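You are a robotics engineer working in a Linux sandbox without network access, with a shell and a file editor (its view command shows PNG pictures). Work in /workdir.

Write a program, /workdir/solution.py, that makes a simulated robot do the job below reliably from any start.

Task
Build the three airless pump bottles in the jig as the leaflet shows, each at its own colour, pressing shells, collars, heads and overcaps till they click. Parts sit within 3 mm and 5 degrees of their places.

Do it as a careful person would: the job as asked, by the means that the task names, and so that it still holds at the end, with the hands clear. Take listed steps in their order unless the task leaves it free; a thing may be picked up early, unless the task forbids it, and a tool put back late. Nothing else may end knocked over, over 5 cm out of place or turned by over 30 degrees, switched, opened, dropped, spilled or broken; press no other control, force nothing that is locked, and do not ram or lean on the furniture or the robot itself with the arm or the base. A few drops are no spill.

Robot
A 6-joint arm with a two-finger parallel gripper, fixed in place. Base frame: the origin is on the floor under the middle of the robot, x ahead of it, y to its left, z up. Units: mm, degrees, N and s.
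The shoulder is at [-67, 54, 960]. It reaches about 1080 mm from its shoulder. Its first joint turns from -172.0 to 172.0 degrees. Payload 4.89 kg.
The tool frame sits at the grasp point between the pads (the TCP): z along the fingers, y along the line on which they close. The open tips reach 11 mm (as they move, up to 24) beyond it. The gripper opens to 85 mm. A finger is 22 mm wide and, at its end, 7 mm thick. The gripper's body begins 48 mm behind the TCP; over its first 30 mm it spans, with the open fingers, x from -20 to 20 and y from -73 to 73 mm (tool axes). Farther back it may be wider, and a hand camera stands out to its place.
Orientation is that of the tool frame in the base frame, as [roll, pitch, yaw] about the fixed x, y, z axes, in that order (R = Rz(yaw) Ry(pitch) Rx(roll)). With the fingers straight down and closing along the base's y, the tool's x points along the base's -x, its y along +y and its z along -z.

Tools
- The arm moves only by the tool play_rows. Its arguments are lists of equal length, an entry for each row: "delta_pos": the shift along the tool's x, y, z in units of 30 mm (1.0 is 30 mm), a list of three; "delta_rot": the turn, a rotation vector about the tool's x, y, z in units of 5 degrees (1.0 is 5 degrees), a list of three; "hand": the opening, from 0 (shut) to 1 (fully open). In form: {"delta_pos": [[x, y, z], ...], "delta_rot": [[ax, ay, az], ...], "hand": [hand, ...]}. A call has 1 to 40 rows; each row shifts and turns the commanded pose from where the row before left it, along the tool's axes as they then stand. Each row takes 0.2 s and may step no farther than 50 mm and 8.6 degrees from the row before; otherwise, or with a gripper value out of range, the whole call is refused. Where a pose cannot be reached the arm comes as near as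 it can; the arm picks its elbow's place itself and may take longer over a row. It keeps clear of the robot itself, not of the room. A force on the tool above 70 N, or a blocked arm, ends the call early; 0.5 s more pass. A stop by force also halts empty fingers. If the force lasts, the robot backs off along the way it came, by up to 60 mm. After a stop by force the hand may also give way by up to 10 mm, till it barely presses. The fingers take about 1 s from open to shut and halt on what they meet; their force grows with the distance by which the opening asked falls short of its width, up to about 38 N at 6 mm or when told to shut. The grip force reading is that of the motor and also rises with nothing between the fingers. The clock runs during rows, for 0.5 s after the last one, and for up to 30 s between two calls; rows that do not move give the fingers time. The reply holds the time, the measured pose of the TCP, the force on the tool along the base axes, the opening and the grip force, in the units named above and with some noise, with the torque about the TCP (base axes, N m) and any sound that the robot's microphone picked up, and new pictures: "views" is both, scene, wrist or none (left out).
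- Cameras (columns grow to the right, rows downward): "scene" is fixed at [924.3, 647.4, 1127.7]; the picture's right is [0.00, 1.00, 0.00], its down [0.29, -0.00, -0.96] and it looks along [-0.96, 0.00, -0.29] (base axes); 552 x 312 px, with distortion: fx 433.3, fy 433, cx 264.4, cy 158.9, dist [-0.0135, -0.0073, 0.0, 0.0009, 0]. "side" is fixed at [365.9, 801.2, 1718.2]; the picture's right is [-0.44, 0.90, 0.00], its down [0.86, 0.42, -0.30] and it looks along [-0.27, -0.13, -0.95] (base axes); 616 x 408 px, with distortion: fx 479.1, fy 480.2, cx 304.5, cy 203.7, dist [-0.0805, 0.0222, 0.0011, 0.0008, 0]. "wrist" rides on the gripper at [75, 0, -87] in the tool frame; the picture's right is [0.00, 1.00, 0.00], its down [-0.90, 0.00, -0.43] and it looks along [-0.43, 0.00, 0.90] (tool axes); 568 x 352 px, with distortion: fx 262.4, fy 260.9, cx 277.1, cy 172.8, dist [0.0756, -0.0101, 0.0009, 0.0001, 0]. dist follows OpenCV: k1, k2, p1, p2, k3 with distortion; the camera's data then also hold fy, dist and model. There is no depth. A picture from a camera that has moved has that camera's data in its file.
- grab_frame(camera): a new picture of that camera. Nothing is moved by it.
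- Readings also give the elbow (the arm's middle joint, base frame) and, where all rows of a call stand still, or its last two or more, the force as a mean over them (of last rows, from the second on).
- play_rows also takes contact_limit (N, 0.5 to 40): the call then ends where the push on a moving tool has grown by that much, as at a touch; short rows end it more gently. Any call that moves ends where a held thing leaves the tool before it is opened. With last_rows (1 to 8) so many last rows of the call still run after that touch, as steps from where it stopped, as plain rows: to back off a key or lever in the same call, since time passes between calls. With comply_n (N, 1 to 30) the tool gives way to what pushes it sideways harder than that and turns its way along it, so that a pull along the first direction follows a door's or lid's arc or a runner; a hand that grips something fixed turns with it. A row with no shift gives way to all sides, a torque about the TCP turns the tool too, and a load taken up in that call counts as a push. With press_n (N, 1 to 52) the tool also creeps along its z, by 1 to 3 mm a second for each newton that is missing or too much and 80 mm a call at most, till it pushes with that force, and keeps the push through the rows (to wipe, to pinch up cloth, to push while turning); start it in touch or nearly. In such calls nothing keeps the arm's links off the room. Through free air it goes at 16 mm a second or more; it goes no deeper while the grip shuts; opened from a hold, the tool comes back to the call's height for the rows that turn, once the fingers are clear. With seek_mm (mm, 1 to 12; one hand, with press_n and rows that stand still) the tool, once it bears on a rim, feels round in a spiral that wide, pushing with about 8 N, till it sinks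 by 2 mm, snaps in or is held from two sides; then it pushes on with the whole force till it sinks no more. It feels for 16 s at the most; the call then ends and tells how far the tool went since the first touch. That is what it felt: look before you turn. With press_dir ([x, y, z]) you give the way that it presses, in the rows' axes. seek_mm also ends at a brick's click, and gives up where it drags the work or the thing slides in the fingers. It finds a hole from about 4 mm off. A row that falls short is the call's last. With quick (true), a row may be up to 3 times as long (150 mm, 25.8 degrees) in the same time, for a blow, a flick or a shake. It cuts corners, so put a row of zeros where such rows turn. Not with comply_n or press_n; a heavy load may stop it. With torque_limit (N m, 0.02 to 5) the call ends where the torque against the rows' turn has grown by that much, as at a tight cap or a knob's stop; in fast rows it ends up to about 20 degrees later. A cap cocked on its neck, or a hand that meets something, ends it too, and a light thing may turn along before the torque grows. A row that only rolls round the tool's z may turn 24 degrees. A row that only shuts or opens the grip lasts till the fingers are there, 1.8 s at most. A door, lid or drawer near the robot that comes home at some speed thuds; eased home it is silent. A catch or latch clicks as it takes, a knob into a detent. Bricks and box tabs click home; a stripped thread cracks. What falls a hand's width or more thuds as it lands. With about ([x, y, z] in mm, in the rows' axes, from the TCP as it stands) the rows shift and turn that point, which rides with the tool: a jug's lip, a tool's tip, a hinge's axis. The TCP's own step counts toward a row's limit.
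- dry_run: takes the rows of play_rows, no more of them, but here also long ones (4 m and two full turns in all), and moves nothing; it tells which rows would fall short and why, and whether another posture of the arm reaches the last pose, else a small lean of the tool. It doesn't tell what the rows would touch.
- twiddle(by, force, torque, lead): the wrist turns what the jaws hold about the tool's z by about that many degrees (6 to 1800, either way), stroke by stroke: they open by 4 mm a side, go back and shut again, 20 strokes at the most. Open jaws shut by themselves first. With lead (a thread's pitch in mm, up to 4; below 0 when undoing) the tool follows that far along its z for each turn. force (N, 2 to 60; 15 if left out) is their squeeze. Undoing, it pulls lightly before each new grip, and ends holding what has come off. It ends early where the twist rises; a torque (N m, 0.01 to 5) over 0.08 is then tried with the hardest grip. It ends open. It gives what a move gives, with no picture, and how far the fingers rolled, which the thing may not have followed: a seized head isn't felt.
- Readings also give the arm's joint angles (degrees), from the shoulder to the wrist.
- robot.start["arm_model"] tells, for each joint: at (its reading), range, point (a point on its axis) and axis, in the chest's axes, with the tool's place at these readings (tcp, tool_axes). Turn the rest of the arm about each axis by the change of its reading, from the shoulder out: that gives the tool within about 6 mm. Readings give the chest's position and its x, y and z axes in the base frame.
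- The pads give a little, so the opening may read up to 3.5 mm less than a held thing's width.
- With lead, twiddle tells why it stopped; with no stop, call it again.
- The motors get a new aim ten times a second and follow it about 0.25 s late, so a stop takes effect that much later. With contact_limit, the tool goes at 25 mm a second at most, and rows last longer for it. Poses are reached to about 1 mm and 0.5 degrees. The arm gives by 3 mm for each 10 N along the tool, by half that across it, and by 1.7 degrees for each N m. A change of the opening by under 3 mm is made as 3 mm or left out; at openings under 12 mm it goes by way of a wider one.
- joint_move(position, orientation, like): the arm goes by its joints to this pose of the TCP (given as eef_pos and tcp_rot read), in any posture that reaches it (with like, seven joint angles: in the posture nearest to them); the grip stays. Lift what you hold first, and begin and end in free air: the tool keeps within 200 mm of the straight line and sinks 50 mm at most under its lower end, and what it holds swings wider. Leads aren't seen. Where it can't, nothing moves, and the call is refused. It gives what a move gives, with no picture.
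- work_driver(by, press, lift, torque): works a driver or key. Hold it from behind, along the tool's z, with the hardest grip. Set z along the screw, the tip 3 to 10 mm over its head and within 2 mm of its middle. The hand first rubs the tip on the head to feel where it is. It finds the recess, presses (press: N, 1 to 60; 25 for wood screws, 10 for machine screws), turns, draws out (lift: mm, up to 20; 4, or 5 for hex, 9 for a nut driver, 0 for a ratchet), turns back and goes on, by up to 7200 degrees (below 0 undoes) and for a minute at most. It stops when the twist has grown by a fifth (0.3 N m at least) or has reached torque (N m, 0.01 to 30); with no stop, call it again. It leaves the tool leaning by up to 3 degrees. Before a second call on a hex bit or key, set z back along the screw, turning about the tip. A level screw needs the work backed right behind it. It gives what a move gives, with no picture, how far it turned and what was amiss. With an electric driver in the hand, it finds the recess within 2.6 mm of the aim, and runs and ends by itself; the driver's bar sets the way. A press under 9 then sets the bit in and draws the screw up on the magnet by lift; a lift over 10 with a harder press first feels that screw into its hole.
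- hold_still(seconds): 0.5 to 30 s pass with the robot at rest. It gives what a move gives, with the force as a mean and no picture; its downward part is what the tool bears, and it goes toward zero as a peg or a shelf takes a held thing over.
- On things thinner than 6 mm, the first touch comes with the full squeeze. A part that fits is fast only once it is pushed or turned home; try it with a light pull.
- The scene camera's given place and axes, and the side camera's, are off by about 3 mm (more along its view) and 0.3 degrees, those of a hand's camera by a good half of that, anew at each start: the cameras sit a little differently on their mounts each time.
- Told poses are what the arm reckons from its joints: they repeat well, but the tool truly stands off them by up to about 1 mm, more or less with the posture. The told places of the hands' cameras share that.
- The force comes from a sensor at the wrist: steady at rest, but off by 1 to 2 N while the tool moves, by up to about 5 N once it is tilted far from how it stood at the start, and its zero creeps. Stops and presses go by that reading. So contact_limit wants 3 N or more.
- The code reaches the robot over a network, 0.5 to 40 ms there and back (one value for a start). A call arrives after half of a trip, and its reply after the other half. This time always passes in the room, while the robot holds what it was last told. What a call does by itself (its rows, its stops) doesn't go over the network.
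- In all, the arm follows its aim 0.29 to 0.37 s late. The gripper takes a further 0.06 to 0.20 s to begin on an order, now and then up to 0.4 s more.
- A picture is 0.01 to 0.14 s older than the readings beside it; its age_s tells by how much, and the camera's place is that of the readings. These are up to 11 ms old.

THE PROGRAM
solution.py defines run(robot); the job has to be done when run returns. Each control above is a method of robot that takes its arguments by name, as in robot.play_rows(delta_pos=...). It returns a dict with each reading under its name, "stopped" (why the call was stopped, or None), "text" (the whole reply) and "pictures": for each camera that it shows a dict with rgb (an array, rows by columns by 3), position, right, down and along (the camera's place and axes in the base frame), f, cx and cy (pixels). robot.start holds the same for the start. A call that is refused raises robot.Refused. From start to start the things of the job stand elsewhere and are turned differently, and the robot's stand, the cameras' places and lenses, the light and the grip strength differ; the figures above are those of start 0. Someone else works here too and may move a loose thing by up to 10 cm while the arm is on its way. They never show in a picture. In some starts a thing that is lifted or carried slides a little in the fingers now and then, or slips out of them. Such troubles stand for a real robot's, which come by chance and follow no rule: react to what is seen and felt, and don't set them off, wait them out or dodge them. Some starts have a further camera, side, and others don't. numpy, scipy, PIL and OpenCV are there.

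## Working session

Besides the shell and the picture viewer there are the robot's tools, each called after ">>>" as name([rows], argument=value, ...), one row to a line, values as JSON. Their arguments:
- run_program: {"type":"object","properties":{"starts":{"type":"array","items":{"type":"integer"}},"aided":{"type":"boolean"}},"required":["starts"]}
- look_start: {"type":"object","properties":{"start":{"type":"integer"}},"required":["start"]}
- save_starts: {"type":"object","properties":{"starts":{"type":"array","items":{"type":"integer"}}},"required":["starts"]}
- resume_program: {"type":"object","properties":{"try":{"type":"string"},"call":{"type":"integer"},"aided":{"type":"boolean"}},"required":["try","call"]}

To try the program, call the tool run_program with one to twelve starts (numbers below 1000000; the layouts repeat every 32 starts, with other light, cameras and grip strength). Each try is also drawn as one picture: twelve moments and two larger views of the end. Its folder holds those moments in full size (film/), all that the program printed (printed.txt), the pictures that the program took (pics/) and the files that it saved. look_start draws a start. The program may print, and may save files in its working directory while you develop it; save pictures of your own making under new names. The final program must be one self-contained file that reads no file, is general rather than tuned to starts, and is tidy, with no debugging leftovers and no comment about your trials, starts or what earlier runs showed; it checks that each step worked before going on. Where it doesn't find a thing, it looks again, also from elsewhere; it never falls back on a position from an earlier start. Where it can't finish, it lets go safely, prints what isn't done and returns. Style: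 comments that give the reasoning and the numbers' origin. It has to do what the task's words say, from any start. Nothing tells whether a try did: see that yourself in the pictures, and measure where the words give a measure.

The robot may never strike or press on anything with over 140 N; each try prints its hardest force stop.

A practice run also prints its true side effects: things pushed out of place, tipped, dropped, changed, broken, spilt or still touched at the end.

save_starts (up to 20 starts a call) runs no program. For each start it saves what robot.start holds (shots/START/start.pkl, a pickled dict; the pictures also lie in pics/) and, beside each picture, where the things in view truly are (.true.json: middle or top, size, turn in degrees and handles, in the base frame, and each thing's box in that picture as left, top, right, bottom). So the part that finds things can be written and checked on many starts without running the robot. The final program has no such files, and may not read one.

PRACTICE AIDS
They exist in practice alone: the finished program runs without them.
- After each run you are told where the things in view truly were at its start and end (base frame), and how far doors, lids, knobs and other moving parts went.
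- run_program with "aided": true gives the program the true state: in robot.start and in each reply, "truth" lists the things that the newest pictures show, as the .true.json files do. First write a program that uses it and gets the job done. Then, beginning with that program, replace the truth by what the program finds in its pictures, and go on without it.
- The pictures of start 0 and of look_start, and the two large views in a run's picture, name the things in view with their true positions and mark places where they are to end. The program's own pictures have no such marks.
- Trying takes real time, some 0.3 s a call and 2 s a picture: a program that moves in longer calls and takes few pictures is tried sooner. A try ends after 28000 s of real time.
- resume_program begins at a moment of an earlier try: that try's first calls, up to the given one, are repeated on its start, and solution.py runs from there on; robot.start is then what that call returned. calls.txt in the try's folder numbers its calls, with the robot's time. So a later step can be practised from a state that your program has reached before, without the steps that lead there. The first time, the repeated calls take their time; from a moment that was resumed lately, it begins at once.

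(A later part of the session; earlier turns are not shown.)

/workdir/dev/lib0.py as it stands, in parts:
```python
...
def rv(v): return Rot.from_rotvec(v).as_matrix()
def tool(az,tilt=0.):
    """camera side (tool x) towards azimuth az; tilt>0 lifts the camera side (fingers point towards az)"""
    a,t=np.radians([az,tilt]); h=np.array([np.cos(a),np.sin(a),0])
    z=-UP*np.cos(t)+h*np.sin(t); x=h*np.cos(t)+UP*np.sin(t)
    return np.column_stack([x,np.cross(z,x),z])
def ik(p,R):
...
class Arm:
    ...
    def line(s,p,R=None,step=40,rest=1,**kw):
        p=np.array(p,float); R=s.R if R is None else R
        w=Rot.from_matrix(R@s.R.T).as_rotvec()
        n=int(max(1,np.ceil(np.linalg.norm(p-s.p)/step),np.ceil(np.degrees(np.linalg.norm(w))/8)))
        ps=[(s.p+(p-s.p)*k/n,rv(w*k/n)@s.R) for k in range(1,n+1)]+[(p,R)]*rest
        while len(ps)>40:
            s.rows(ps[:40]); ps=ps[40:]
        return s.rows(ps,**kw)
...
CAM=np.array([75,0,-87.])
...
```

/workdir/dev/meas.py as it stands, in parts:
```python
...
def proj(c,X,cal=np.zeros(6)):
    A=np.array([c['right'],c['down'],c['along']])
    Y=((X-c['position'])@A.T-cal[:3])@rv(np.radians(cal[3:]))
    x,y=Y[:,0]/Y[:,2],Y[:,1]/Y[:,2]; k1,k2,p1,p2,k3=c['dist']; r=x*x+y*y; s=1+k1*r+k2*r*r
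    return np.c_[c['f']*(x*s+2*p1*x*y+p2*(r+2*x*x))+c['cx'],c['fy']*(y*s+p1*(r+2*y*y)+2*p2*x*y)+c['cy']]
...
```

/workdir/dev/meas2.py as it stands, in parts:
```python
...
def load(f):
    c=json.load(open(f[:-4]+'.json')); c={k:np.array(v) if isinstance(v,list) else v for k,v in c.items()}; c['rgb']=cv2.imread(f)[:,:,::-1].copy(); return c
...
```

```bash
cd /workdir; cat >> dev/lib0.py <<'E'
def truth(robot,*names):
    o=robot.grab_frame(camera='wrist')
    for t in o['truth']:
        if any(n in t['name'] for n in names): print('    TRUE',t['name'],t['centre'],'tilt',t['tilt'],'yaw',t['yaw'],t['foot_top_z'])
    return {t['name']:np.array(t['centre'],float) for t in o['truth']}
def extra(o):
    std=('time','eef_pos','tcp_rot','ft_','width','grasp_force','joint','elbow','chest')
    return ' | '.join(l for l in o['text'].split('\n') if not l.startswith(std))
def say(s,tag=''):
    o=s.o; print(tag,'t',o['time'],'p',s.mp,'err',s.mp-s.p,'F',o['ft_force'],'T',o['ft_torque'],'w',o['width'],o['grasp_force'],extra(o)[:170])
Arm.say=say
E
cat > solution.py <<'E'
import sys,os
sys.path.insert(0,'/workdir/dev')
from lib0 import *
def run(robot):
    a=Arm(robot); J=np.array([37.4,817.4,0])
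    def move(name,grip,bottom,R=tool(-47),R2=None,z_end=None,off=(0,0,0),F=0,open_=60):
        R2=R if R2 is None else R2
        T=truth(robot,name); c=T[name]; p=np.array([c[0],c[1],748+grip])+off
        a.line([a.p[0],a.p[1],960]); a.line([p[0],p[1],960],R,hand=open_/85); a.line(p+[0,0,50]); a.line(p,step=15); a.say(name+' at')
        a.line(p,hand=0.,rest=4); a.say('gripped'); truth(robot,name)
        a.line(p+[0,0,30],step=15); a.line([p[0],p[1],960]); a.line([J[0],J[1],960],R2); 
        a.line([J[0],J[1],bottom[0]+6]); a.say('over'); truth(robot,name)
        z=a.p[2]
        while z>bottom[1]:
            z-=1.5; a.line([J[0],J[1],z],rest=0); a.say('  down')
            if a.o['ft_force'][2]>F or a.o['stopped']: break
        truth(robot,'teal','medium')
        a.line(a.mp+[0,0,0]); a.line(a.p,hand=open_/85,rest=3); a.say('open'); a.line([J[0],J[1],960]); truth(robot,'teal','medium')
    move('teal bottle foot',27,(768+27,768+27-15),F=12)
    N=np.array([np.cos(np.radians(64.5)),np.sin(np.radians(64.5)),0])
    # grip 8 mm above the axis, 15 mm towards the neck from the middle -> 47 above its base
    R=tool(244.5,45); R2=tool(-47,-45); print(ik((-39,673,774),R),ik((37,817,820),R2))
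    J0=J.copy(); h=np.array([np.cos(np.radians(-47)),np.sin(np.radians(-47)),0]); J=J0-h*0
    move('teal outer shell',18+9,(784+47,784+47-28),R=R,R2=R2,off=N*15,F=48) if 0 else None
    a.line([a.p[0],a.p[1],960])
E
echo
```

```text
(no output)
```

>>> run_program(starts=[0], aided=true)

```text
start 0: the program ran to its end; ended at 35 s after 29 calls; force stops 0; side effects: none; picture: runs/008_start0/film.png
truly, at the start (base frame, mm): pink bottle foot middle [141.0, 661.0, 759.0], turned 45.0 degrees; short refill middle [13.0, 905.0, 776.0], turned -28.0 degrees; teal bottle foot middle [194.0, 715.0, 759.0], turned 45.0 degrees; medium refill middle [-14.0, 856.0, 782.0], turned -10.0 degrees; purple bottle foot middle [131.0, 582.0, 759.0], turned 14.0 degrees; long refill middle [-191.0, 567.0, 792.0], turned -139.0 degrees; pink outer shell middle [-150.0, 604.0, 766.0], turned 99.0 degrees; pink pump collar middle [249.0, 745.0, 767.0], turned -136.0 degrees; pink pump head middle [141.0, 783.0, 756.0], turned 161.0 degrees; pink overcap middle [-52.0, 531.0, 763.0], turned -98.0 degrees; teal outer shell middle [-39.0, 673.0, 766.0], turned 132.0 degrees; teal pump collar middle [60.0, 689.0, 767.0], turned -9.0 degrees; teal pump head middle [112.0, 720.0, 756.0], turned 71.0 degrees; teal overcap middle [255.0, 906.0, 763.0], turned 172.0 degrees; purple outer shell middle [-110.0, 709.0, 766.0], turned 49.0 degrees; purple pump collar middle [194.0, 822.0, 767.0], turned 45.0 degrees
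truly, at the end (base frame, mm): pink bottle foot middle [141.0, 661.0, 759.0], turned 45.0 degrees; short refill middle [13.0, 905.0, 776.0], turned -28.0 degrees; teal bottle foot middle [38.0, 818.0, 771.0], turned 47.0 degrees; medium refill middle [-14.0, 856.0, 782.0], turned -10.0 degrees; purple bottle foot middle [131.0, 582.0, 759.0], turned 14.0 degrees; long refill middle [-191.0, 567.0, 792.0], turned -139.0 degrees; pink outer shell middle [-144.0, 597.0, 766.0], turned -52.0 degrees; pink pump collar middle [249.0, 745.0, 767.0], turned -136.0 degrees; pink pump head middle [141.0, 783.0, 756.0], turned 161.0 degrees; pink overcap middle [-52.0, 531.0, 763.0], turned -98.0 degrees; teal outer shell middle [-39.0, 673.0, 766.0], turned 152.0 degrees; teal pump collar middle [60.0, 689.0, 767.0], turned -9.0 degrees; teal pump head middle [112.0, 720.0, 756.0], turned 71.0 degrees; teal overcap middle [255.0, 906.0, 763.0], turned 172.0 degrees; purple outer shell middle [-109.0, 710.0, 766.0], turned 41.0 degrees; purple pump collar middle [194.0, 822.0, 767.0], turned 45.0 degrees
 -0.12, 0.02] w 36.0 37.9 
    TRUE teal bottle foot [38.0, 818.0, 784.0] tilt 0 yaw 45.0 [773.0, 795.0]
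  down t 19.3 p [ 38.4 817.3 798.6] err [ 1.  -0.1 -0.9] F [-0.9, -0.5, 0.0] T [0.07, -0.13, 0.02] w 36.0 37.6 
  down t 20.2 p [ 38.3 817.4 797. ] err [ 0.9  0.  -1. ] F [-0.6, -0.3, 0.2] T [0.04, -0.07, 0.0] w 36.0 37.3 
  down t 21.1 p [ 38.4 817.2 795.7] err [ 1.  -0.2 -0.8] F [-0.3, 0.1, 0.2] T [-0.01, -0.03, 0.02] w 36.0 38.2 
  down t 22.0 p [ 38.4 817.  794.2] err [ 1.  -0.4 -0.8] F [-0.3, 0.0, -0.2] T [0.0, -0.04, 0.01] w 36.0 38.0 
  down t 22.9 p [ 38.2 817.1 793.8] err [ 0.8 -0.3  0.3] F [-0.9, -0.3, 1.6] T [0.02, -0.03, 0.02] w 36.0 37.9 
  down t 23.8 p [ 38.  817.3 791.4] err [ 0.6 -0.1 -0.6] F [-0.9, 0.8, -0.4] T [-0.03, -0.05, 0.02] w 36.0 38.0 
  down t 24.7 p [ 38.  817.2 791.4] err [ 0.6 -0.2  0.9] F [-0.6, -0.6, 3.8] T [-0.06, 0.0, 0.04] w 36.0 37.7 
  down t 25.6 p [ 38.  817.2 791.3] err [ 0.6 -0.2  2.3] F [-0.3, -1.1, 5.8] T [-0.1, 0.08, 0.03] w 36.0 38.2 
  down t 26.5 p [ 38.1 817.3 791.3] err [ 0.7 -0.1  3.8] F [-1.0, -2.7, 8.5] T [-0.18, 0.17, 0.11] w 36.0 37.8 
  down t 27.4 p [ 38.1 817.5 791.3] err [0.7 0.1 5.3] F [-1.0, -0.8, 10.4] T [-0.25, -0.02, 0.05] w 36.0 37.4 
  down t 28.3 p [ 38.1 817.7 791.3] err [0.7 0.3 6.8] F [-2.8, -3.5, 14.4] T [-0.41, 0.11, 0.13] w 36.0 37.9 
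    TRUE teal bottle foot [38.0, 818.0, 775.0] tilt 0 yaw 45.0 [764.0, 786.0]
    TRUE medium refill [-14.0, 856.0, 782.0] tilt 0 yaw -10.0 [748.0, 816.0]
    TRUE teal outer shell [-39.0, 673.0, 766.0] tilt 90 yaw 151.0 [748.0, 784.0]
    TRUE teal pump collar [60.0, 689.0, 767.0] tilt 0 yaw -9.0 [748.0, 786.0]
    TRUE teal pump head [112.0, 720.0, 756.0] tilt 0 yaw 71.0 [748.0, 764.0]
    TRUE teal overcap [255.0, 906.0, 763.0] tilt 0 yaw 172.0 [748.0, 779.0]
open t 31.5 p [ 39.4 817.6 790.4] err [ 1.3 -0.1 -0.9] F [-0.4, 0.2, 0.1] T [-0.02, -0.07, 0.01] w 60.4 0.1 mean force: [-0.77, 0.16, 0.44]
    TRUE teal bottle foot [38.0, 818.0, 771.0] tilt 0 yaw 47.0 [760.0, 782.0]
    TRUE medium refill [-14.0, 856.0, 782.0] tilt 0 yaw -10.0 [748.0, 816.0]
    TRUE teal outer shell [-39.0, 673.0, 766.0] tilt 90 yaw 152.0 [748.0, 784.0]
    TRUE teal pump collar [60.0, 689.0, 767.0] tilt 0 yaw -9.0 [748.0, 786.0]
    TRUE teal pump head [112.0, 720.0, 756.0] tilt 0 yaw 71.0 [748.0, 764.0]
    TRUE teal overcap [255.0, 906.0, 763.0] tilt 0 yaw 172.0 [748.0, 779.0]
[82.44 62.87  0.   48.02 67.32 77.42 12.89] [ 71.22  49.99   0.    86.62 161.92  51.46 -52.8 ]
```

```bash
cd /workdir; cat $(ls -d runs/* | tail -1)/printed.txt | cut -c1-220; tail -1 $(ls -d runs/* | tail -1)/calls.txt
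```

```text
    TRUE teal bottle foot [194.0, 715.0, 759.0] tilt 0 yaw 45.0 [748.0, 770.0]
teal bottle foot at t 9.4 p [195.  714.6 774.9] err [ 1.  -0.4 -0.1] F [-0.9, 0.1, -0.2] T [-0.01, -0.13, 0.01] w 60.4 0.0 
gripped t 11.8 p [195.  714.6 775. ] err [ 1.  -0.4  0. ] F [-0.8, 0.1, 0.4] T [0.0, -0.14, 0.01] w 36.0 37.3 mean force: [-0.71, 0.14, 0.33]
    TRUE teal bottle foot [195.0, 715.0, 759.0] tilt 0 yaw 45.0 [748.0, 770.0]
over t 18.4 p [ 38.5 817.2 800.3] err [ 1.1 -0.2 -0.7] F [-0.7, -0.2, -0.1] T [0.03, -0.12, 0.02] w 36.0 37.9 
    TRUE teal bottle foot [38.0, 818.0, 784.0] tilt 0 yaw 45.0 [773.0, 795.0]
  down t 19.3 p [ 38.4 817.3 798.6] err [ 1.  -0.1 -0.9] F [-0.9, -0.5, 0.0] T [0.07, -0.13, 0.02] w 36.0 37.6 
  down t 20.2 p [ 38.3 817.4 797. ] err [ 0.9  0.  -1. ] F [-0.6, -0.3, 0.2] T [0.04, -0.07, 0.0] w 36.0 37.3 
  down t 21.1 p [ 38.4 817.2 795.7] err [ 1.  -0.2 -0.8] F [-0.3, 0.1, 0.2] T [-0.01, -0.03, 0.02] w 36.0 38.2 
  down t 22.0 p [ 38.4 817.  794.2] err [ 1.  -0.4 -0.8] F [-0.3, 0.0, -0.2] T [0.0, -0.04, 0.01] w 36.0 38.0 
  down t 22.9 p [ 38.2 817.1 793.8] err [ 0.8 -0.3  0.3] F [-0.9, -0.3, 1.6] T [0.02, -0.03, 0.02] w 36.0 37.9 
  down t 23.8 p [ 38.  817.3 791.4] err [ 0.6 -0.1 -0.6] F [-0.9, 0.8, -0.4] T [-0.03, -0.05, 0.02] w 36.0 38.0 
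  down t 24.7 p [ 38.  817.2 791.4] err [ 0.6 -0.2  0.9] F [-0.6, -0.6, 3.8] T [-0.06, 0.0, 0.04] w 36.0 37.7 
  down t 25.6 p [ 38.  817.2 791.3] err [ 0.6 -0.2  2.3] F [-0.3, -1.1, 5.8] T [-0.1, 0.08, 0.03] w 36.0 38.2 
  down t 26.5 p [ 38.1 817.3 791.3] err [ 0.7 -0.1  3.8] F [-1.0, -2.7, 8.5] T [-0.18, 0.17, 0.11] w 36.0 37.8 
  down t 27.4 p [ 38.1 817.5 791.3] err [0.7 0.1 5.3] F [-1.0, -0.8, 10.4] T [-0.25, -0.02, 0.05] w 36.0 37.4 
  down t 28.3 p [ 38.1 817.7 791.3] err [0.7 0.3 6.8] F [-2.8, -3.5, 14.4] T [-0.41, 0.11, 0.13] w 36.0 37.9 
    TRUE teal bottle foot [38.0, 818.0, 775.0] tilt 0 yaw 45.0 [764.0, 786.0]
    TRUE medium refill [-14.0, 856.0, 782.0] tilt 0 yaw -10.0 [748.0, 816.0]
    TRUE teal outer shell [-39.0, 673.0, 766.0] tilt 90 yaw 151.0 [748.0, 784.0]
    TRUE teal pump collar [60.0, 689.0, 767.0] tilt 0 yaw -9.0 [748.0, 786.0]
    TRUE teal pump head [112.0, 720.0, 756.0] tilt 0 yaw 71.0 [748.0, 764.0]
    TRUE teal overcap [255.0, 906.0, 763.0] tilt 0 yaw 172.0 [748.0, 779.0]
open t 31.5 p [ 39.4 817.6 790.4] err [ 1.3 -0.1 -0.9] F [-0.4, 0.2, 0.1] T [-0.02, -0.07, 0.01] w 60.4 0.1 mean force: [-0.77, 0.16, 0.44]
    TRUE teal bottle foot [38.0, 818.0, 771.0] tilt 0 yaw 47.0 [760.0, 782.0]
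    TRUE medium refill [-14.0, 856.0, 782.0] tilt 0 yaw -10.0 [748.0, 816.0]
    TRUE teal outer shell [-39.0, 673.0, 766.0] tilt 90 yaw 152.0 [748.0, 784.0]
    TRUE teal pump collar [60.0, 689.0, 767.0] tilt 0 yaw -9.0 [748.0, 786.0]
    TRUE teal pump head [112.0, 720.0, 756.0] tilt 0 yaw 71.0 [748.0, 764.0]
    TRUE teal overcap [255.0, 906.0, 763.0] tilt 0 yaw 172.0 [748.0, 779.0]
[82.44 62.87  0.   48.02 67.32 77.42 12.89] [ 71.22  49.99   0.    86.62 161.92  51.46 -52.8 ]
29 34.5 s play_rows
```

```bash
cd /workdir; cat > solution.py <<'E'
import sys,os
sys.path.insert(0,'/workdir/dev')
from lib0 import *
def run(robot):
    a=Arm(robot); a.hand=60/85; J0=np.array([37.8,817.6,0])
    def settle(p,R):
        for k in range(4):
            e=p-a.mp
            if np.hypot(*e[:2])<.4: break
            a.line(a.p+e*[.8,.8,0],rest=0)
    def move(name,grip,z0,z1,R=tool(-47),R2=None,off=(0,0,0),F=0,open_=60,J=J0,watch=None):
        R2=R if R2 is None else R2
        T=truth(robot,name); c=T[name]; p=np.array([c[0],c[1],748+grip])+off
        a.line([a.p[0],a.p[1],960]); a.line([p[0],p[1],960],R,hand=open_/85); a.line(p+[0,0,50]); a.line(p,step=15); settle(p,R); a.say(name+' at')
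        a.line(a.p,hand=0.,rest=4,views='wrist'); a.say('gripped'); truth(robot,name)
        a.line(p+[0,0,30],step=15); a.line([p[0],p[1],960]); a.line([J[0],J[1],960],R2); 
        a.line([J[0],J[1],z0]); settle(np.array([J[0],J[1],z0]),R2); a.say('over'); truth(robot,name)
        z=a.p[2]
        while z>z1:
            z-=2.5; a.line([a.p[0],a.p[1],z],rest=0); o=a.o; print('     z %.1f'%z,a.mp,o['ft_force'],extra(o)[:100])
            if a.o['ft_force'][2]>F or a.o['stopped']: break
        truth(robot,name)
        a.line(a.p*[1,1,0]+a.mp*[0,0,1]); a.line(a.p,hand=open_/85,rest=3); a.say('open'); a.line([J[0],J[1],960],views='both'); truth(robot,name,'teal bottle')
    N=np.array([np.cos(np.radians(64.5)),np.sin(np.radians(64.5)),0])
    R=tool(244.5,45); R2=tool(-47,-45)
    h=np.array([np.cos(np.radians(-47)),np.sin(np.radians(-47)),0])
    move('teal outer shell',18+9,784+47,776+47-20,R=R,R2=R2,off=N*15,F=48,J=J0+h*9,open_=55)
    move('medium refill',62,842+62,782+62-4,F=8,open_=45)
E
echo
```

```text
(no output)
```

>>> resume_program(try="runs/008_start0", call=29, aided=true)

```text
start 0: the program ran to its end; ended at 104 s after 63 calls; force stops 0; side effects: none; picture: runs/009_start0/film.png
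truly, at the start (base frame, mm): pink bottle foot middle [141.0, 661.0, 759.0], turned 45.0 degrees; short refill middle [13.0, 905.0, 776.0], turned -28.0 degrees; teal bottle foot middle [194.0, 715.0, 759.0], turned 45.0 degrees; medium refill middle [-14.0, 856.0, 782.0], turned -10.0 degrees; purple bottle foot middle [131.0, 582.0, 759.0], turned 14.0 degrees; long refill middle [-191.0, 567.0, 792.0], turned -139.0 degrees; pink outer shell middle [-150.0, 604.0, 766.0], turned 99.0 degrees; pink pump collar middle [249.0, 745.0, 767.0], turned -136.0 degrees; pink pump head middle [141.0, 783.0, 756.0], turned 161.0 degrees; pink overcap middle [-52.0, 531.0, 763.0], turned -98.0 degrees; teal outer shell middle [-39.0, 673.0, 766.0], turned 132.0 degrees; teal pump collar middle [60.0, 689.0, 767.0], turned -9.0 degrees; teal pump head middle [112.0, 720.0, 756.0], turned 71.0 degrees; teal overcap middle [255.0, 906.0, 763.0], turned 172.0 degrees; purple outer shell middle [-110.0, 709.0, 766.0], turned 49.0 degrees; purple pump collar middle [194.0, 822.0, 767.0], turned 45.0 degrees
truly, at the end (base frame, mm): pink bottle foot middle [141.0, 661.0, 759.0], turned 45.0 degrees; short refill middle [13.0, 905.0, 776.0], turned -28.0 degrees; teal bottle foot middle [38.0, 818.0, 771.0], turned 45.0 degrees; medium refill middle [38.0, 818.0, 866.0], turned -9.0 degrees; purple bottle foot middle [131.0, 582.0, 759.0], turned 14.0 degrees; long refill middle [-191.0, 567.0, 792.0], turned -139.0 degrees; pink outer shell middle [-144.0, 597.0, 766.0], turned -52.0 degrees; pink pump collar middle [249.0, 745.0, 767.0], turned -136.0 degrees; pink pump head middle [141.0, 783.0, 756.0], turned 161.0 degrees; pink overcap middle [-52.0, 531.0, 763.0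], turned -98.0 degrees; teal outer shell middle [38.0, 818.0, 808.0], turned -55.0 degrees; teal pump collar middle [60.0, 689.0, 767.0], turned -9.0 degrees; teal pump head middle [112.0, 720.0, 756.0], turned 71.0 degrees; teal overcap middle [255.0, 906.0, 763.0], turned 172.0 degrees; purple outer shell middle [-110.0, 711.0, 765.0], turned 37.0 degrees; purple pump collar middle [194.0, 822.0, 767.0], turned 45.0 degrees
p [ 44.2 811.1 830.6] err [ 0.44 -0.19 -0.4 ] F [-0.5, -1.2, 2.4] T [-0.13, -0.23, -0.05] w 35.6 36.8 
    TRUE teal outer shell [39.0, 817.0, 817.0] tilt 1 yaw -52.0 [784.0, 849.0]
     z 828.5 [ 43.9 811.2 828.7] [-0.5, -1.1, 2.1] 
     z 826.0 [ 43.6 811.4 826.9] [-1.7, -0.2, 5.3] 
     z 823.5 [ 43.5 811.5 825.8] [-2.8, 0.9, 8.7] 
     z 821.0 [ 43.6 811.1 823.3] [-3.5, 0.8, 7.6] 
     z 818.5 [ 43.6 811.3 823.1] [-2.6, -0.8, 12.1] 
     z 816.0 [ 43.7 811.4 822.9] [-2.3, -0.1, 16.5] 
     z 813.5 [ 43.8 811.4 822.4] [-2.8, -0.6, 19.7] 
     z 811.0 [ 43.8 811.1 821.7] [-3.7, -0.6, 26.0] heard: snap
     z 808.5 [ 43.9 811.4 821.7] [-3.5, -3.0, 30.5] 
     z 806.0 [ 44.  811.3 821.6] [-3.7, -1.9, 34.0] 
     z 803.5 [ 43.9 811.5 821.2] [-4.1, -1.3, 39.1] 
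     z 801.0 [ 43.8 811.3 812.5] [-2.5, -0.4, 27.1] 
    TRUE teal outer shell [38.0, 818.0, 808.0] tilt 0 yaw -55.0 [776.0, 840.0]
open t 71.6 p [ 43.7 811.2 813.2] err [-0.06 -0.09  0.7 ] F [-0.3, -1.2, 2.9] T [-0.14, -0.24, -0.06] w 55.1 0.0 mean force: [-0.32, -0.99, 3.03]
    TRUE teal bottle foot [38.0, 818.0, 771.0] tilt 0 yaw 45.0 [760.0, 782.0]
    TRUE teal outer shell [38.0, 818.0, 808.0] tilt 0 yaw -55.0 [776.0, 840.0]
    TRUE medium refill [-14.0, 856.0, 782.0] tilt 0 yaw -10.0 [748.0, 816.0]
medium refill at t 83.4 p [-14.5 855.8 809.4] err [ 0.3  -0.52 -0.6 ] F [-0.6, -0.4, 0.2] T [0.05, -0.08, 0.0] w 45.2 0.0 
gripped t 85.5 p [-14.6 855.8 809.5] err [ 0.2  -0.52 -0.5 ] F [-0.6, -0.5, 0.2] T [0.05, -0.07, 0.0] w 26.7 38.0 mean force: [-0.64, -0.33, 0.18]
    TRUE medium refill [-14.0, 856.0, 782.0] tilt 0 yaw -10.0 [748.0, 816.0]
over t 93.8 p [ 37.7 817.8 903.2] err [ 0.06 -0.2  -0.8 ] F [-0.3, 0.3, 0.1] T [-0.03, -0.05, 0.01] w 26.7 38.0 
    TRUE medium refill [38.0, 818.0, 876.0] tilt 0 yaw -10.0 [842.0, 910.0]
     z 901.5 [ 37.5 818.  901.2] [-0.7, 0.0, 0.6] 
     z 899.0 [ 37.5 817.9 898.9] [-0.5, -0.1, 1.4] 
     z 896.5 [ 37.6 818.1 898.7] [-0.1, -0.4, 5.9] 
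     z 894.0 [ 37.9 818.1 897.4] [-0.3, -0.3, 7.0] 
     z 891.5 [ 37.7 817.9 894.3] [-0.4, -0.4, 6.6] 
     z 889.0 [ 37.8 818.3 893.8] [-0.5, -0.2, 10.4] 
    TRUE medium refill [38.0, 818.0, 866.0] tilt 0 yaw -9.0 [832.0, 900.0]
open t 102.3 p [ 37.9 817.8 892.9] err [ 0.26 -0.2  -0.9 ] F [-0.3, 0.0, 0.3] T [0.0, -0.05, 0.02] w 45.2 0.0 mean force: [-0.43, 0.16, 0.64]
    TRUE teal bottle foot [38.0, 818.0, 771.0] tilt 0 yaw 45.0 [760.0, 782.0]
    TRUE medium refill [38.0, 818.0, 866.0] tilt 0 yaw -9.0 [832.0, 901.0]
```

```bash
cd /workdir; cat $(ls -d runs/* | tail -1)/printed.txt | cut -c1-220; tail -1 $(ls -d runs/* | tail -1)/calls.txt
```

```text
    TRUE teal outer shell [-39.0, 673.0, 766.0] tilt 90 yaw 152.0 [748.0, 784.0]
teal outer shell at t 44.0 p [-32.7 686.8 776.5] err [0.47 1.32 1.5 ] F [2.6, 3.7, 4.3] T [-0.23, 0.3, -0.04] w 55.4 1.0 
gripped t 46.3 p [-33.2 685.  774.9] err [-0.03 -0.48 -0.1 ] F [-0.7, 0.7, -2.4] T [-0.3, 0.07, 0.12] w 35.6 36.8 mean force: [-0.19, 1.29, -1.21]
    TRUE teal outer shell [-40.0, 673.0, 767.0] tilt 90 yaw 155.0 [748.0, 787.0]
over t 56.7 p [ 44.2 811.1 830.6] err [ 0.44 -0.19 -0.4 ] F [-0.5, -1.2, 2.4] T [-0.13, -0.23, -0.05] w 35.6 36.8 
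    TRUE teal outer shell [39.0, 817.0, 817.0] tilt 1 yaw -52.0 [784.0, 849.0]
     z 828.5 [ 43.9 811.2 828.7] [-0.5, -1.1, 2.1] 
     z 826.0 [ 43.6 811.4 826.9] [-1.7, -0.2, 5.3] 
     z 823.5 [ 43.5 811.5 825.8] [-2.8, 0.9, 8.7] 
     z 821.0 [ 43.6 811.1 823.3] [-3.5, 0.8, 7.6] 
     z 818.5 [ 43.6 811.3 823.1] [-2.6, -0.8, 12.1] 
     z 816.0 [ 43.7 811.4 822.9] [-2.3, -0.1, 16.5] 
     z 813.5 [ 43.8 811.4 822.4] [-2.8, -0.6, 19.7] 
     z 811.0 [ 43.8 811.1 821.7] [-3.7, -0.6, 26.0] heard: snap
     z 808.5 [ 43.9 811.4 821.7] [-3.5, -3.0, 30.5] 
     z 806.0 [ 44.  811.3 821.6] [-3.7, -1.9, 34.0] 
     z 803.5 [ 43.9 811.5 821.2] [-4.1, -1.3, 39.1] 
     z 801.0 [ 43.8 811.3 812.5] [-2.5, -0.4, 27.1] 
    TRUE teal outer shell [38.0, 818.0, 808.0] tilt 0 yaw -55.0 [776.0, 840.0]
open t 71.6 p [ 43.7 811.2 813.2] err [-0.06 -0.09  0.7 ] F [-0.3, -1.2, 2.9] T [-0.14, -0.24, -0.06] w 55.1 0.0 mean force: [-0.32, -0.99, 3.03]
    TRUE teal bottle foot [38.0, 818.0, 771.0] tilt 0 yaw 45.0 [760.0, 782.0]
    TRUE teal outer shell [38.0, 818.0, 808.0] tilt 0 yaw -55.0 [776.0, 840.0]
    TRUE medium refill [-14.0, 856.0, 782.0] tilt 0 yaw -10.0 [748.0, 816.0]
medium refill at t 83.4 p [-14.5 855.8 809.4] err [ 0.3  -0.52 -0.6 ] F [-0.6, -0.4, 0.2] T [0.05, -0.08, 0.0] w 45.2 0.0 
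gripped t 85.5 p [-14.6 855.8 809.5] err [ 0.2  -0.52 -0.5 ] F [-0.6, -0.5, 0.2] T [0.05, -0.07, 0.0] w 26.7 38.0 mean force: [-0.64, -0.33, 0.18]
    TRUE medium refill [-14.0, 856.0, 782.0] tilt 0 yaw -10.0 [748.0, 816.0]
over t 93.8 p [ 37.7 817.8 903.2] err [ 0.06 -0.2  -0.8 ] F [-0.3, 0.3, 0.1] T [-0.03, -0.05, 0.01] w 26.7 38.0 
    TRUE medium refill [38.0, 818.0, 876.0] tilt 0 yaw -10.0 [842.0, 910.0]
     z 901.5 [ 37.5 818.  901.2] [-0.7, 0.0, 0.6] 
     z 899.0 [ 37.5 817.9 898.9] [-0.5, -0.1, 1.4] 
     z 896.5 [ 37.6 818.1 898.7] [-0.1, -0.4, 5.9] 
     z 894.0 [ 37.9 818.1 897.4] [-0.3, -0.3, 7.0] 
     z 891.5 [ 37.7 817.9 894.3] [-0.4, -0.4, 6.6] 
     z 889.0 [ 37.8 818.3 893.8] [-0.5, -0.2, 10.4] 
    TRUE medium refill [38.0, 818.0, 866.0] tilt 0 yaw -9.0 [832.0, 900.0]
open t 102.3 p [ 37.9 817.8 892.9] err [ 0.26 -0.2  -0.9 ] F [-0.3, 0.0, 0.3] T [0.0, -0.05, 0.02] w 45.2 0.0 mean force: [-0.43, 0.16, 0.64]
    TRUE teal bottle foot [38.0, 818.0, 771.0] tilt 0 yaw 45.0 [760.0, 782.0]
    TRUE medium refill [38.0, 818.0, 866.0] tilt 0 yaw -9.0 [832.0, 901.0]
92 103.6 s grab_frame
```

```bash
cd /workdir; python3 - <<'E'
s=open('solution.py').read()
s=s[:s.index("    N=np.array")]
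s=s.replace('a.hand=60/85','a.hand=45/85')
s+='''    R=tool(-47)
    a.line([J0[0],J0[1],935],R,hand=0.,rest=4)
    z=926
    while z>860:
        z-=4; a.line([J0[0],J0[1],z],rest=0); o=a.o; print('     z %.1f'%z,a.mp,o['ft_force'],extra(o)[:100])
        if o['ft_force'][2]>25: break
    a.line([J0[0],J0[1],935],hand=1.,views='wrist'); truth(robot,'medium')
    move('teal pump collar',27,852+27,832+27-22,F=37,open_=55)
    move('teal pump head',26,872+26,860+26-22,F=37,open_=45)
'''
open('solution.py','w').write(s)
E
```

```text
(no output)
```

>>> resume_program(try="runs/009_start0", call=92, aided=true)

```text
start 0: the program ran to its end; ended at 197 s after 94 calls; force stops 0; side effects: none; picture: runs/010_start0/film.png
truly, at the start (base frame, mm): pink bottle foot middle [141.0, 661.0, 759.0], turned 45.0 degrees; short refill middle [13.0, 905.0, 776.0], turned -28.0 degrees; teal bottle foot middle [194.0, 715.0, 759.0], turned 45.0 degrees; medium refill middle [-14.0, 856.0, 782.0], turned -10.0 degrees; purple bottle foot middle [131.0, 582.0, 759.0], turned 14.0 degrees; long refill middle [-191.0, 567.0, 792.0], turned -139.0 degrees; pink outer shell middle [-150.0, 604.0, 766.0], turned 99.0 degrees; pink pump collar middle [249.0, 745.0, 767.0], turned -136.0 degrees; pink pump head middle [141.0, 783.0, 756.0], turned 161.0 degrees; pink overcap middle [-52.0, 531.0, 763.0], turned -98.0 degrees; teal outer shell middle [-39.0, 673.0, 766.0], turned 132.0 degrees; teal pump collar middle [60.0, 689.0, 767.0], turned -9.0 degrees; teal pump head middle [112.0, 720.0, 756.0], turned 71.0 degrees; teal overcap middle [255.0, 906.0, 763.0], turned 172.0 degrees; purple outer shell middle [-110.0, 709.0, 766.0], turned 49.0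 degrees; purple pump collar middle [194.0, 822.0, 767.0], turned 45.0 degrees
truly, at the end (base frame, mm): pink bottle foot middle [141.0, 661.0, 759.0], turned 45.0 degrees; short refill middle [13.0, 905.0, 776.0], turned -28.0 degrees; teal bottle foot middle [38.0, 818.0, 771.0], turned 45.0 degrees; purple bottle foot middle [131.0, 582.0, 759.0], turned 14.0 degrees; long refill middle [-191.0, 567.0, 792.0], turned -139.0 degrees; pink outer shell middle [-144.0, 597.0, 766.0], turned -52.0 degrees; pink pump collar middle [249.0, 745.0, 767.0], turned -136.0 degrees; pink pump head middle [141.0, 783.0, 756.0], turned 161.0 degrees; pink overcap middle [-52.0, 531.0, 763.0], turned -98.0 degrees; teal outer shell middle [38.0, 818.0, 808.0], turned -54.0 degrees; teal pump collar middle [38.0, 818.0, 851.0], turned -8.0 degrees; teal pump head middle [38.0, 818.0, 872.0], turned 64.0 degrees; teal overcap middle [255.0, 906.0, 763.0], turned 172.0 degrees; purple outer shell middle [-110.0, 711.0, 765.0], turned 37.0 degrees; purple pump collar middle [194.0, 822.0, 767.0], turned 45.0 degrees; purple pump head middle [334.0, 835.0, 756.0], turned 178.0 degrees
1.2] 
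     z 851.5 [ 37.9 818.1 859.7] [-0.6, -0.6, 14.8] 
     z 849.0 [ 37.6 818.2 858.8] [-0.5, -1.3, 17.0] heard: snap
     z 846.5 [ 37.6 818.5 858.7] [-0.5, -1.6, 22.3] 
     z 844.0 [ 37.7 819.  857.6] [-1.0, -1.8, 24.3] 
     z 841.5 [ 37.4 818.9 855.6] [-1.1, -2.9, 25.8] 
     z 839.0 [ 37.5 818.7 854.1] [-0.9, -2.6, 27.4] 
     z 836.5 [ 37.4 819.1 853.9] [-0.9, -3.6, 30.9] 
    TRUE teal pump collar [37.0, 819.0, 851.0] tilt 0 yaw -6.0 [831.0, 870.0]
open t 159.0 p [ 37.2 817.2 853.4] err [-0.6   0.32 -0.5 ] F [0.0, -0.4, 0.5] T [0.06, 0.01, 0.02] w 55.4 0.0 mean force: [-0.14, -0.2, 0.6]
    TRUE teal bottle foot [38.0, 818.0, 771.0] tilt 0 yaw 47.0 [760.0, 782.0]
    TRUE teal pump collar [38.0, 818.0, 851.0] tilt 0 yaw -6.0 [832.0, 870.0]
    TRUE teal pump head [112.0, 720.0, 756.0] tilt 0 yaw 71.0 [748.0, 764.0]
teal pump head at t 168.6 p [111.9 719.7 774.3] err [-0.58  0.74  0.3 ] F [-0.2, 0.3, 1.0] T [-0.04, -0.04, 0.03] w 44.9 0.0 
gripped t 170.9 p [112.8 719.7 774.7] err [0.32 0.74 0.7 ] F [-0.6, 0.2, 0.7] T [-0.04, -0.1, 0.02] w 24.1 37.8 mean force: [-0.61, 0.12, 0.75]
    TRUE teal pump head [113.0, 721.0, 756.0] tilt 0 yaw 71.0 [748.0, 764.0]
over t 179.8 p [ 37.6 817.9 897.9] err [-0.52  0.7  -0.1 ] F [-0.2, -0.2, -0.3] T [0.04, -0.04, 0.01] w 24.1 38.2 
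    TRUE teal pump head [37.0, 818.0, 879.0] tilt 0 yaw 71.0 [871.0, 887.0]
     z 895.5 [ 37.9 817.7 895.6] [-0.1, -0.3, 0.2] 
     z 893.0 [ 37.9 817.8 893.2] [-0.4, -0.1, 0.2] 
     z 890.5 [ 37.9 817.8 891.7] [-0.3, -0.3, 1.9] 
     z 888.0 [ 38.  818.  891.5] [-0.3, -0.2, 5.6] 
     z 885.5 [ 38.3 818.4 891.3] [-0.2, -0.7, 10.9] 
     z 883.0 [ 38.4 818.3 891.2] [-0.2, -0.9, 14.1] 
     z 880.5 [ 38.5 818.4 891.1] [-0.3, -0.8, 17.6] 
     z 878.0 [ 38.2 818.8 890.1] [-0.2, -1.4, 22.0] heard: snap
     z 875.5 [ 38.  819.  889.2] [-0.3, -1.5, 24.0] 
     z 873.0 [ 38.1 819.4 887.4] [-0.4, -1.5, 26.4] 
     z 870.5 [ 37.8 819.3 885.8] [-0.5, -1.9, 28.1] 
     z 868.0 [ 37.7 819.5 885.7] [0.0, -2.2, 30.6] 
     z 865.5 [ 37.6 818.8 883.8] [-0.4, -1.6, 32.8] 
     z 863.0 [ 37.6 819.1 883.8] [-0.2, -2.7, 36.0] 
    TRUE teal pump head [37.0, 820.0, 871.0] tilt 1 yaw 64.0 [863.0, 879.0]
open t 195.5 p [ 37.3 817.3 884.3] err [-0.82  0.1   0.5 ] F [-0.2, 0.2, 0.3] T [-0.03, -0.01, 0.02] w 44.9 0.1 mean force: [-0.07, 0.31, 0.62]
    TRUE teal bottle foot [38.0, 818.0, 771.0] tilt 0 yaw 45.0 [760.0, 782.0]
    TRUE teal pump head [38.0, 818.0, 872.0] tilt 0 yaw 64.0 [864.0, 880.0]
```

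```bash
cd /workdir; cat $(ls -d runs/* | tail -1)/printed.txt | cut -c1-220; tail -1 $(ls -d runs/* | tail -1)/calls.txt
```

```text
     z 922.0 [ 38.1 818.7 924.5] [-0.5, 0.1, 3.7] 
     z 918.0 [ 37.8 818.6 924.2] [-0.4, 0.6, 10.8] 
     z 914.0 [ 38.  819.  919.9] [0.0, -0.1, 10.9] 
     z 910.0 [ 38.  818.7 915.9] [0.0, 0.3, 11.2] 
     z 906.0 [ 37.5 818.5 912. ] [0.3, -0.1, 10.8] 
     z 902.0 [ 37.7 818.8 908. ] [-0.1, 0.3, 10.7] 
     z 898.0 [ 37.8 819.2 904. ] [-0.4, -0.1, 10.3] 
     z 894.0 [ 38.  818.7 899.6] [-0.3, 0.3, 10.9] 
     z 890.0 [ 38.1 818.8 895.7] [-0.5, -0.2, 11.0] 
     z 886.0 [ 37.5 818.6 891.7] [-0.1, -0.2, 10.9] 
     z 882.0 [ 37.7 818.6 888.3] [-0.6, 0.2, 11.2] 
     z 878.0 [ 37.7 818.6 884.6] [-0.1, 0.0, 11.2] 
     z 874.0 [ 38.  818.9 880. ] [-0.4, 0.2, 11.2] 
     z 870.0 [ 38.1 818.5 876.2] [-0.5, 0.0, 11.1] 
     z 866.0 [ 38.2 819.3 873.4] [-0.3, -0.6, 13.5] 
     z 862.0 [ 37.8 819.4 873.2] [0.3, -1.0, 19.9] 
     z 858.0 [ 38.  820.1 873.2] [-0.3, -1.7, 26.9] 
    TRUE medium refill [38.0, 818.0, 816.0] tilt 0 yaw -10.0 [782.0, 850.0]
    TRUE teal pump collar [60.0, 689.0, 767.0] tilt 0 yaw -9.0 [748.0, 786.0]
teal pump collar at t 128.4 p [ 60.  689.2 775. ] err [0.  0.2 0. ] F [0.0, 0.1, 0.4] T [-0.03, 0.01, 0.02] w 54.8 0.0 
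gripped t 130.7 p [ 60.  689.2 775.1] err [0.  0.2 0.1] F [0.0, 0.2, 0.5] T [-0.03, 0.0, 0.01] w 36.0 36.5 mean force: [0.02, 0.21, 0.43]
    TRUE teal pump collar [60.0, 690.0, 767.0] tilt 0 yaw -9.0 [748.0, 786.0]
over t 140.5 p [ 37.3 817.1 878.7] err [-0.5   0.22 -0.3 ] F [-0.3, 0.1, -0.4] T [-0.03, -0.03, 0.03] w 36.0 36.4 
    TRUE teal pump collar [37.0, 817.0, 871.0] tilt 0 yaw -9.0 [852.0, 890.0]
     z 876.5 [ 37.2 816.9 876.5] [0.1, 0.4, -0.4] 
     z 874.0 [ 37.5 817.2 874.1] [-0.5, 0.3, -0.3] 
     z 871.5 [ 37.5 817.2 871.6] [-0.5, 0.4, -0.8] 
     z 869.0 [ 37.5 817.3 868.9] [-0.3, 0.4, -0.3] 
     z 866.5 [ 37.2 817.1 866.5] [-0.6, 0.0, 0.3] 
     z 864.0 [ 37.4 817.2 863.2] [-0.4, 0.2, -0.2] 
     z 861.5 [ 37.4 817.4 861.6] [-0.8, 0.1, 0.3] 
     z 859.0 [ 37.5 817.4 860. ] [-0.6, -0.1, 3.0] 
     z 856.5 [ 37.6 817.6 859.9] [-0.5, 0.1, 6.0] 
     z 854.0 [ 37.8 818.1 859.9] [-0.6, -0.9, 11.2] 
     z 851.5 [ 37.9 818.1 859.7] [-0.6, -0.6, 14.8] 
     z 849.0 [ 37.6 818.2 858.8] [-0.5, -1.3, 17.0] heard: snap
     z 846.5 [ 37.6 818.5 858.7] [-0.5, -1.6, 22.3] 
     z 844.0 [ 37.7 819.  857.6] [-1.0, -1.8, 24.3] 
     z 841.5 [ 37.4 818.9 855.6] [-1.1, -2.9, 25.8] 
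     z 839.0 [ 37.5 818.7 854.1] [-0.9, -2.6, 27.4] 
     z 836.5 [ 37.4 819.1 853.9] [-0.9, -3.6, 30.9] 
    TRUE teal pump collar [37.0, 819.0, 851.0] tilt 0 yaw -6.0 [831.0, 870.0]
open t 159.0 p [ 37.2 817.2 853.4] err [-0.6   0.32 -0.5 ] F [0.0, -0.4, 0.5] T [0.06, 0.01, 0.02] w 55.4 0.0 mean force: [-0.14, -0.2, 0.6]
    TRUE teal bottle foot [38.0, 818.0, 771.0] tilt 0 yaw 47.0 [760.0, 782.0]
    TRUE teal pump collar [38.0, 818.0, 851.0] tilt 0 yaw -6.0 [832.0, 870.0]
    TRUE teal pump head [112.0, 720.0, 756.0] tilt 0 yaw 71.0 [748.0, 764.0]
teal pump head at t 168.6 p [111.9 719.7 774.3] err [-0.58  0.74  0.3 ] F [-0.2, 0.3, 1.0] T [-0.04, -0.04, 0.03] w 44.9 0.0 
gripped t 170.9 p [112.8 719.7 774.7] err [0.32 0.74 0.7 ] F [-0.6, 0.2, 0.7] T [-0.04, -0.1, 0.02] w 24.1 37.8 mean force: [-0.61, 0.12, 0.75]
    TRUE teal pump head [113.0, 721.0, 756.0] tilt 0 yaw 71.0 [748.0, 764.0]
over t 179.8 p [ 37.6 817.9 897.9] err [-0.52  0.7  -0.1 ] F [-0.2, -0.2, -0.3] T [0.04, -0.04, 0.01] w 24.1 38.2 
    TRUE teal pump head [37.0, 818.0, 879.0] tilt 0 yaw 71.0 [871.0, 887.0]
     z 895.5 [ 37.9 817.7 895.6] [-0.1, -0.3, 0.2] 
     z 893.0 [ 37.9 817.8 893.2] [-0.4, -0.1, 0.2] 
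     z 890.5 [ 37.9 817.8 891.7] [-0.3, -0.3, 1.9] 
     z 888.0 [ 38.  818.  891.5] [-0.3, -0.2, 5.6] 
     z 885.5 [ 38.3 818.4 891.3] [-0.2, -0.7, 10.9] 
     z 883.0 [ 38.4 818.3 891.2] [-0.2, -0.9, 14.1] 
     z 880.5 [ 38.5 818.4 891.1] [-0.3, -0.8, 17.6] 
     z 878.0 [ 38.2 818.8 890.1] [-0.2, -1.4, 22.0] heard: snap
     z 875.5 [ 38.  819.  889.2] [-0.3, -1.5, 24.0] 
     z 873.0 [ 38.1 819.4 887.4] [-0.4, -1.5, 26.4] 
     z 870.5 [ 37.8 819.3 885.8] [-0.5, -1.9, 28.1] 
     z 868.0 [ 37.7 819.5 885.7] [0.0, -2.2, 30.6] 
     z 865.5 [ 37.6 818.8 883.8] [-0.4, -1.6, 32.8] 
     z 863.0 [ 37.6 819.1 883.8] [-0.2, -2.7, 36.0] 
    TRUE teal pump head [37.0, 820.0, 871.0] tilt 1 yaw 64.0 [863.0, 879.0]
open t 195.5 p [ 37.3 817.3 884.3] err [-0.82  0.1   0.5 ] F [-0.2, 0.2, 0.3] T [-0.03, -0.01, 0.02] w 44.9 0.1 mean force: [-0.07, 0.31, 0.62]
    TRUE teal bottle foot [38.0, 818.0, 771.0] tilt 0 yaw 45.0 [760.0, 782.0]
    TRUE teal pump head [38.0, 818.0, 872.0] tilt 0 yaw 64.0 [864.0, 880.0]
186 196.8 s grab_frame
```

```bash
cd /workdir; cat > dev/grip.py <<'E'
from meas import *
ims=[]
for s,cam in [(4,'scene'),(3,'scene'),(6,'scene'),(10,'scene'),(11,'scene'),(28,'side'),(4,'side'),(14,'scene')]:
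    d=pickle.load(open(f'shots/{s}/start.pkl','rb')); c=d['pictures'][cam]
    p=np.array(d['eef_pos']); R=Rot.from_euler('xyz',d['tcp_rot'],degrees=True).as_matrix()
    sc=5; im=cv2.resize((255*(c['rgb'][:,:,::-1]/255.)**.5).astype(np.uint8),None,fx=sc,fy=sc,interpolation=cv2.INTER_CUBIC)
    def box(cn,h,col,M=np.eye(3)):
        P=np.array([[i,j,k] for i in(-1,1) for j in(-1,1) for k in(-1,1)])*h@M.T+cn
        uv=((proj(c,P@R.T+p)+.5)*sc).astype(int)
        for i in range(8):
            for b in(1,2,4):
                if not i&b: cv2.line(im,tuple(uv[i].tolist()),tuple(uv[i|b].tolist()),col,1)
    M=rv([0,-np.radians(25.4),0])
    box(CAM-M[:,2]*12,[21,21,13],(0,255,0),M)
    box([-55,0,-120],[18,15,20],(0,255,255))
    for sg in(-1,1):
        box([0,sg*46.2,11-18.7],[11,3.7,18.7],(0,0,255))
    box([0,0,-63],[20,73,15],(255,0,0))
    u,v=(proj(c,(p+R@[0,0,-80])[None])[0]*sc).astype(int)
    im=cv2.copyMakeBorder(im,400,400,400,400,0); ims.append(im[v+400-250:v+400+250,u+400-240:u+400+240])
cv2.imwrite('v/a.png',np.vstack([np.hstack(ims[:4]),np.hstack(ims[4:])]))
E
python3 dev/grip.py
```

```text
(no output)
```

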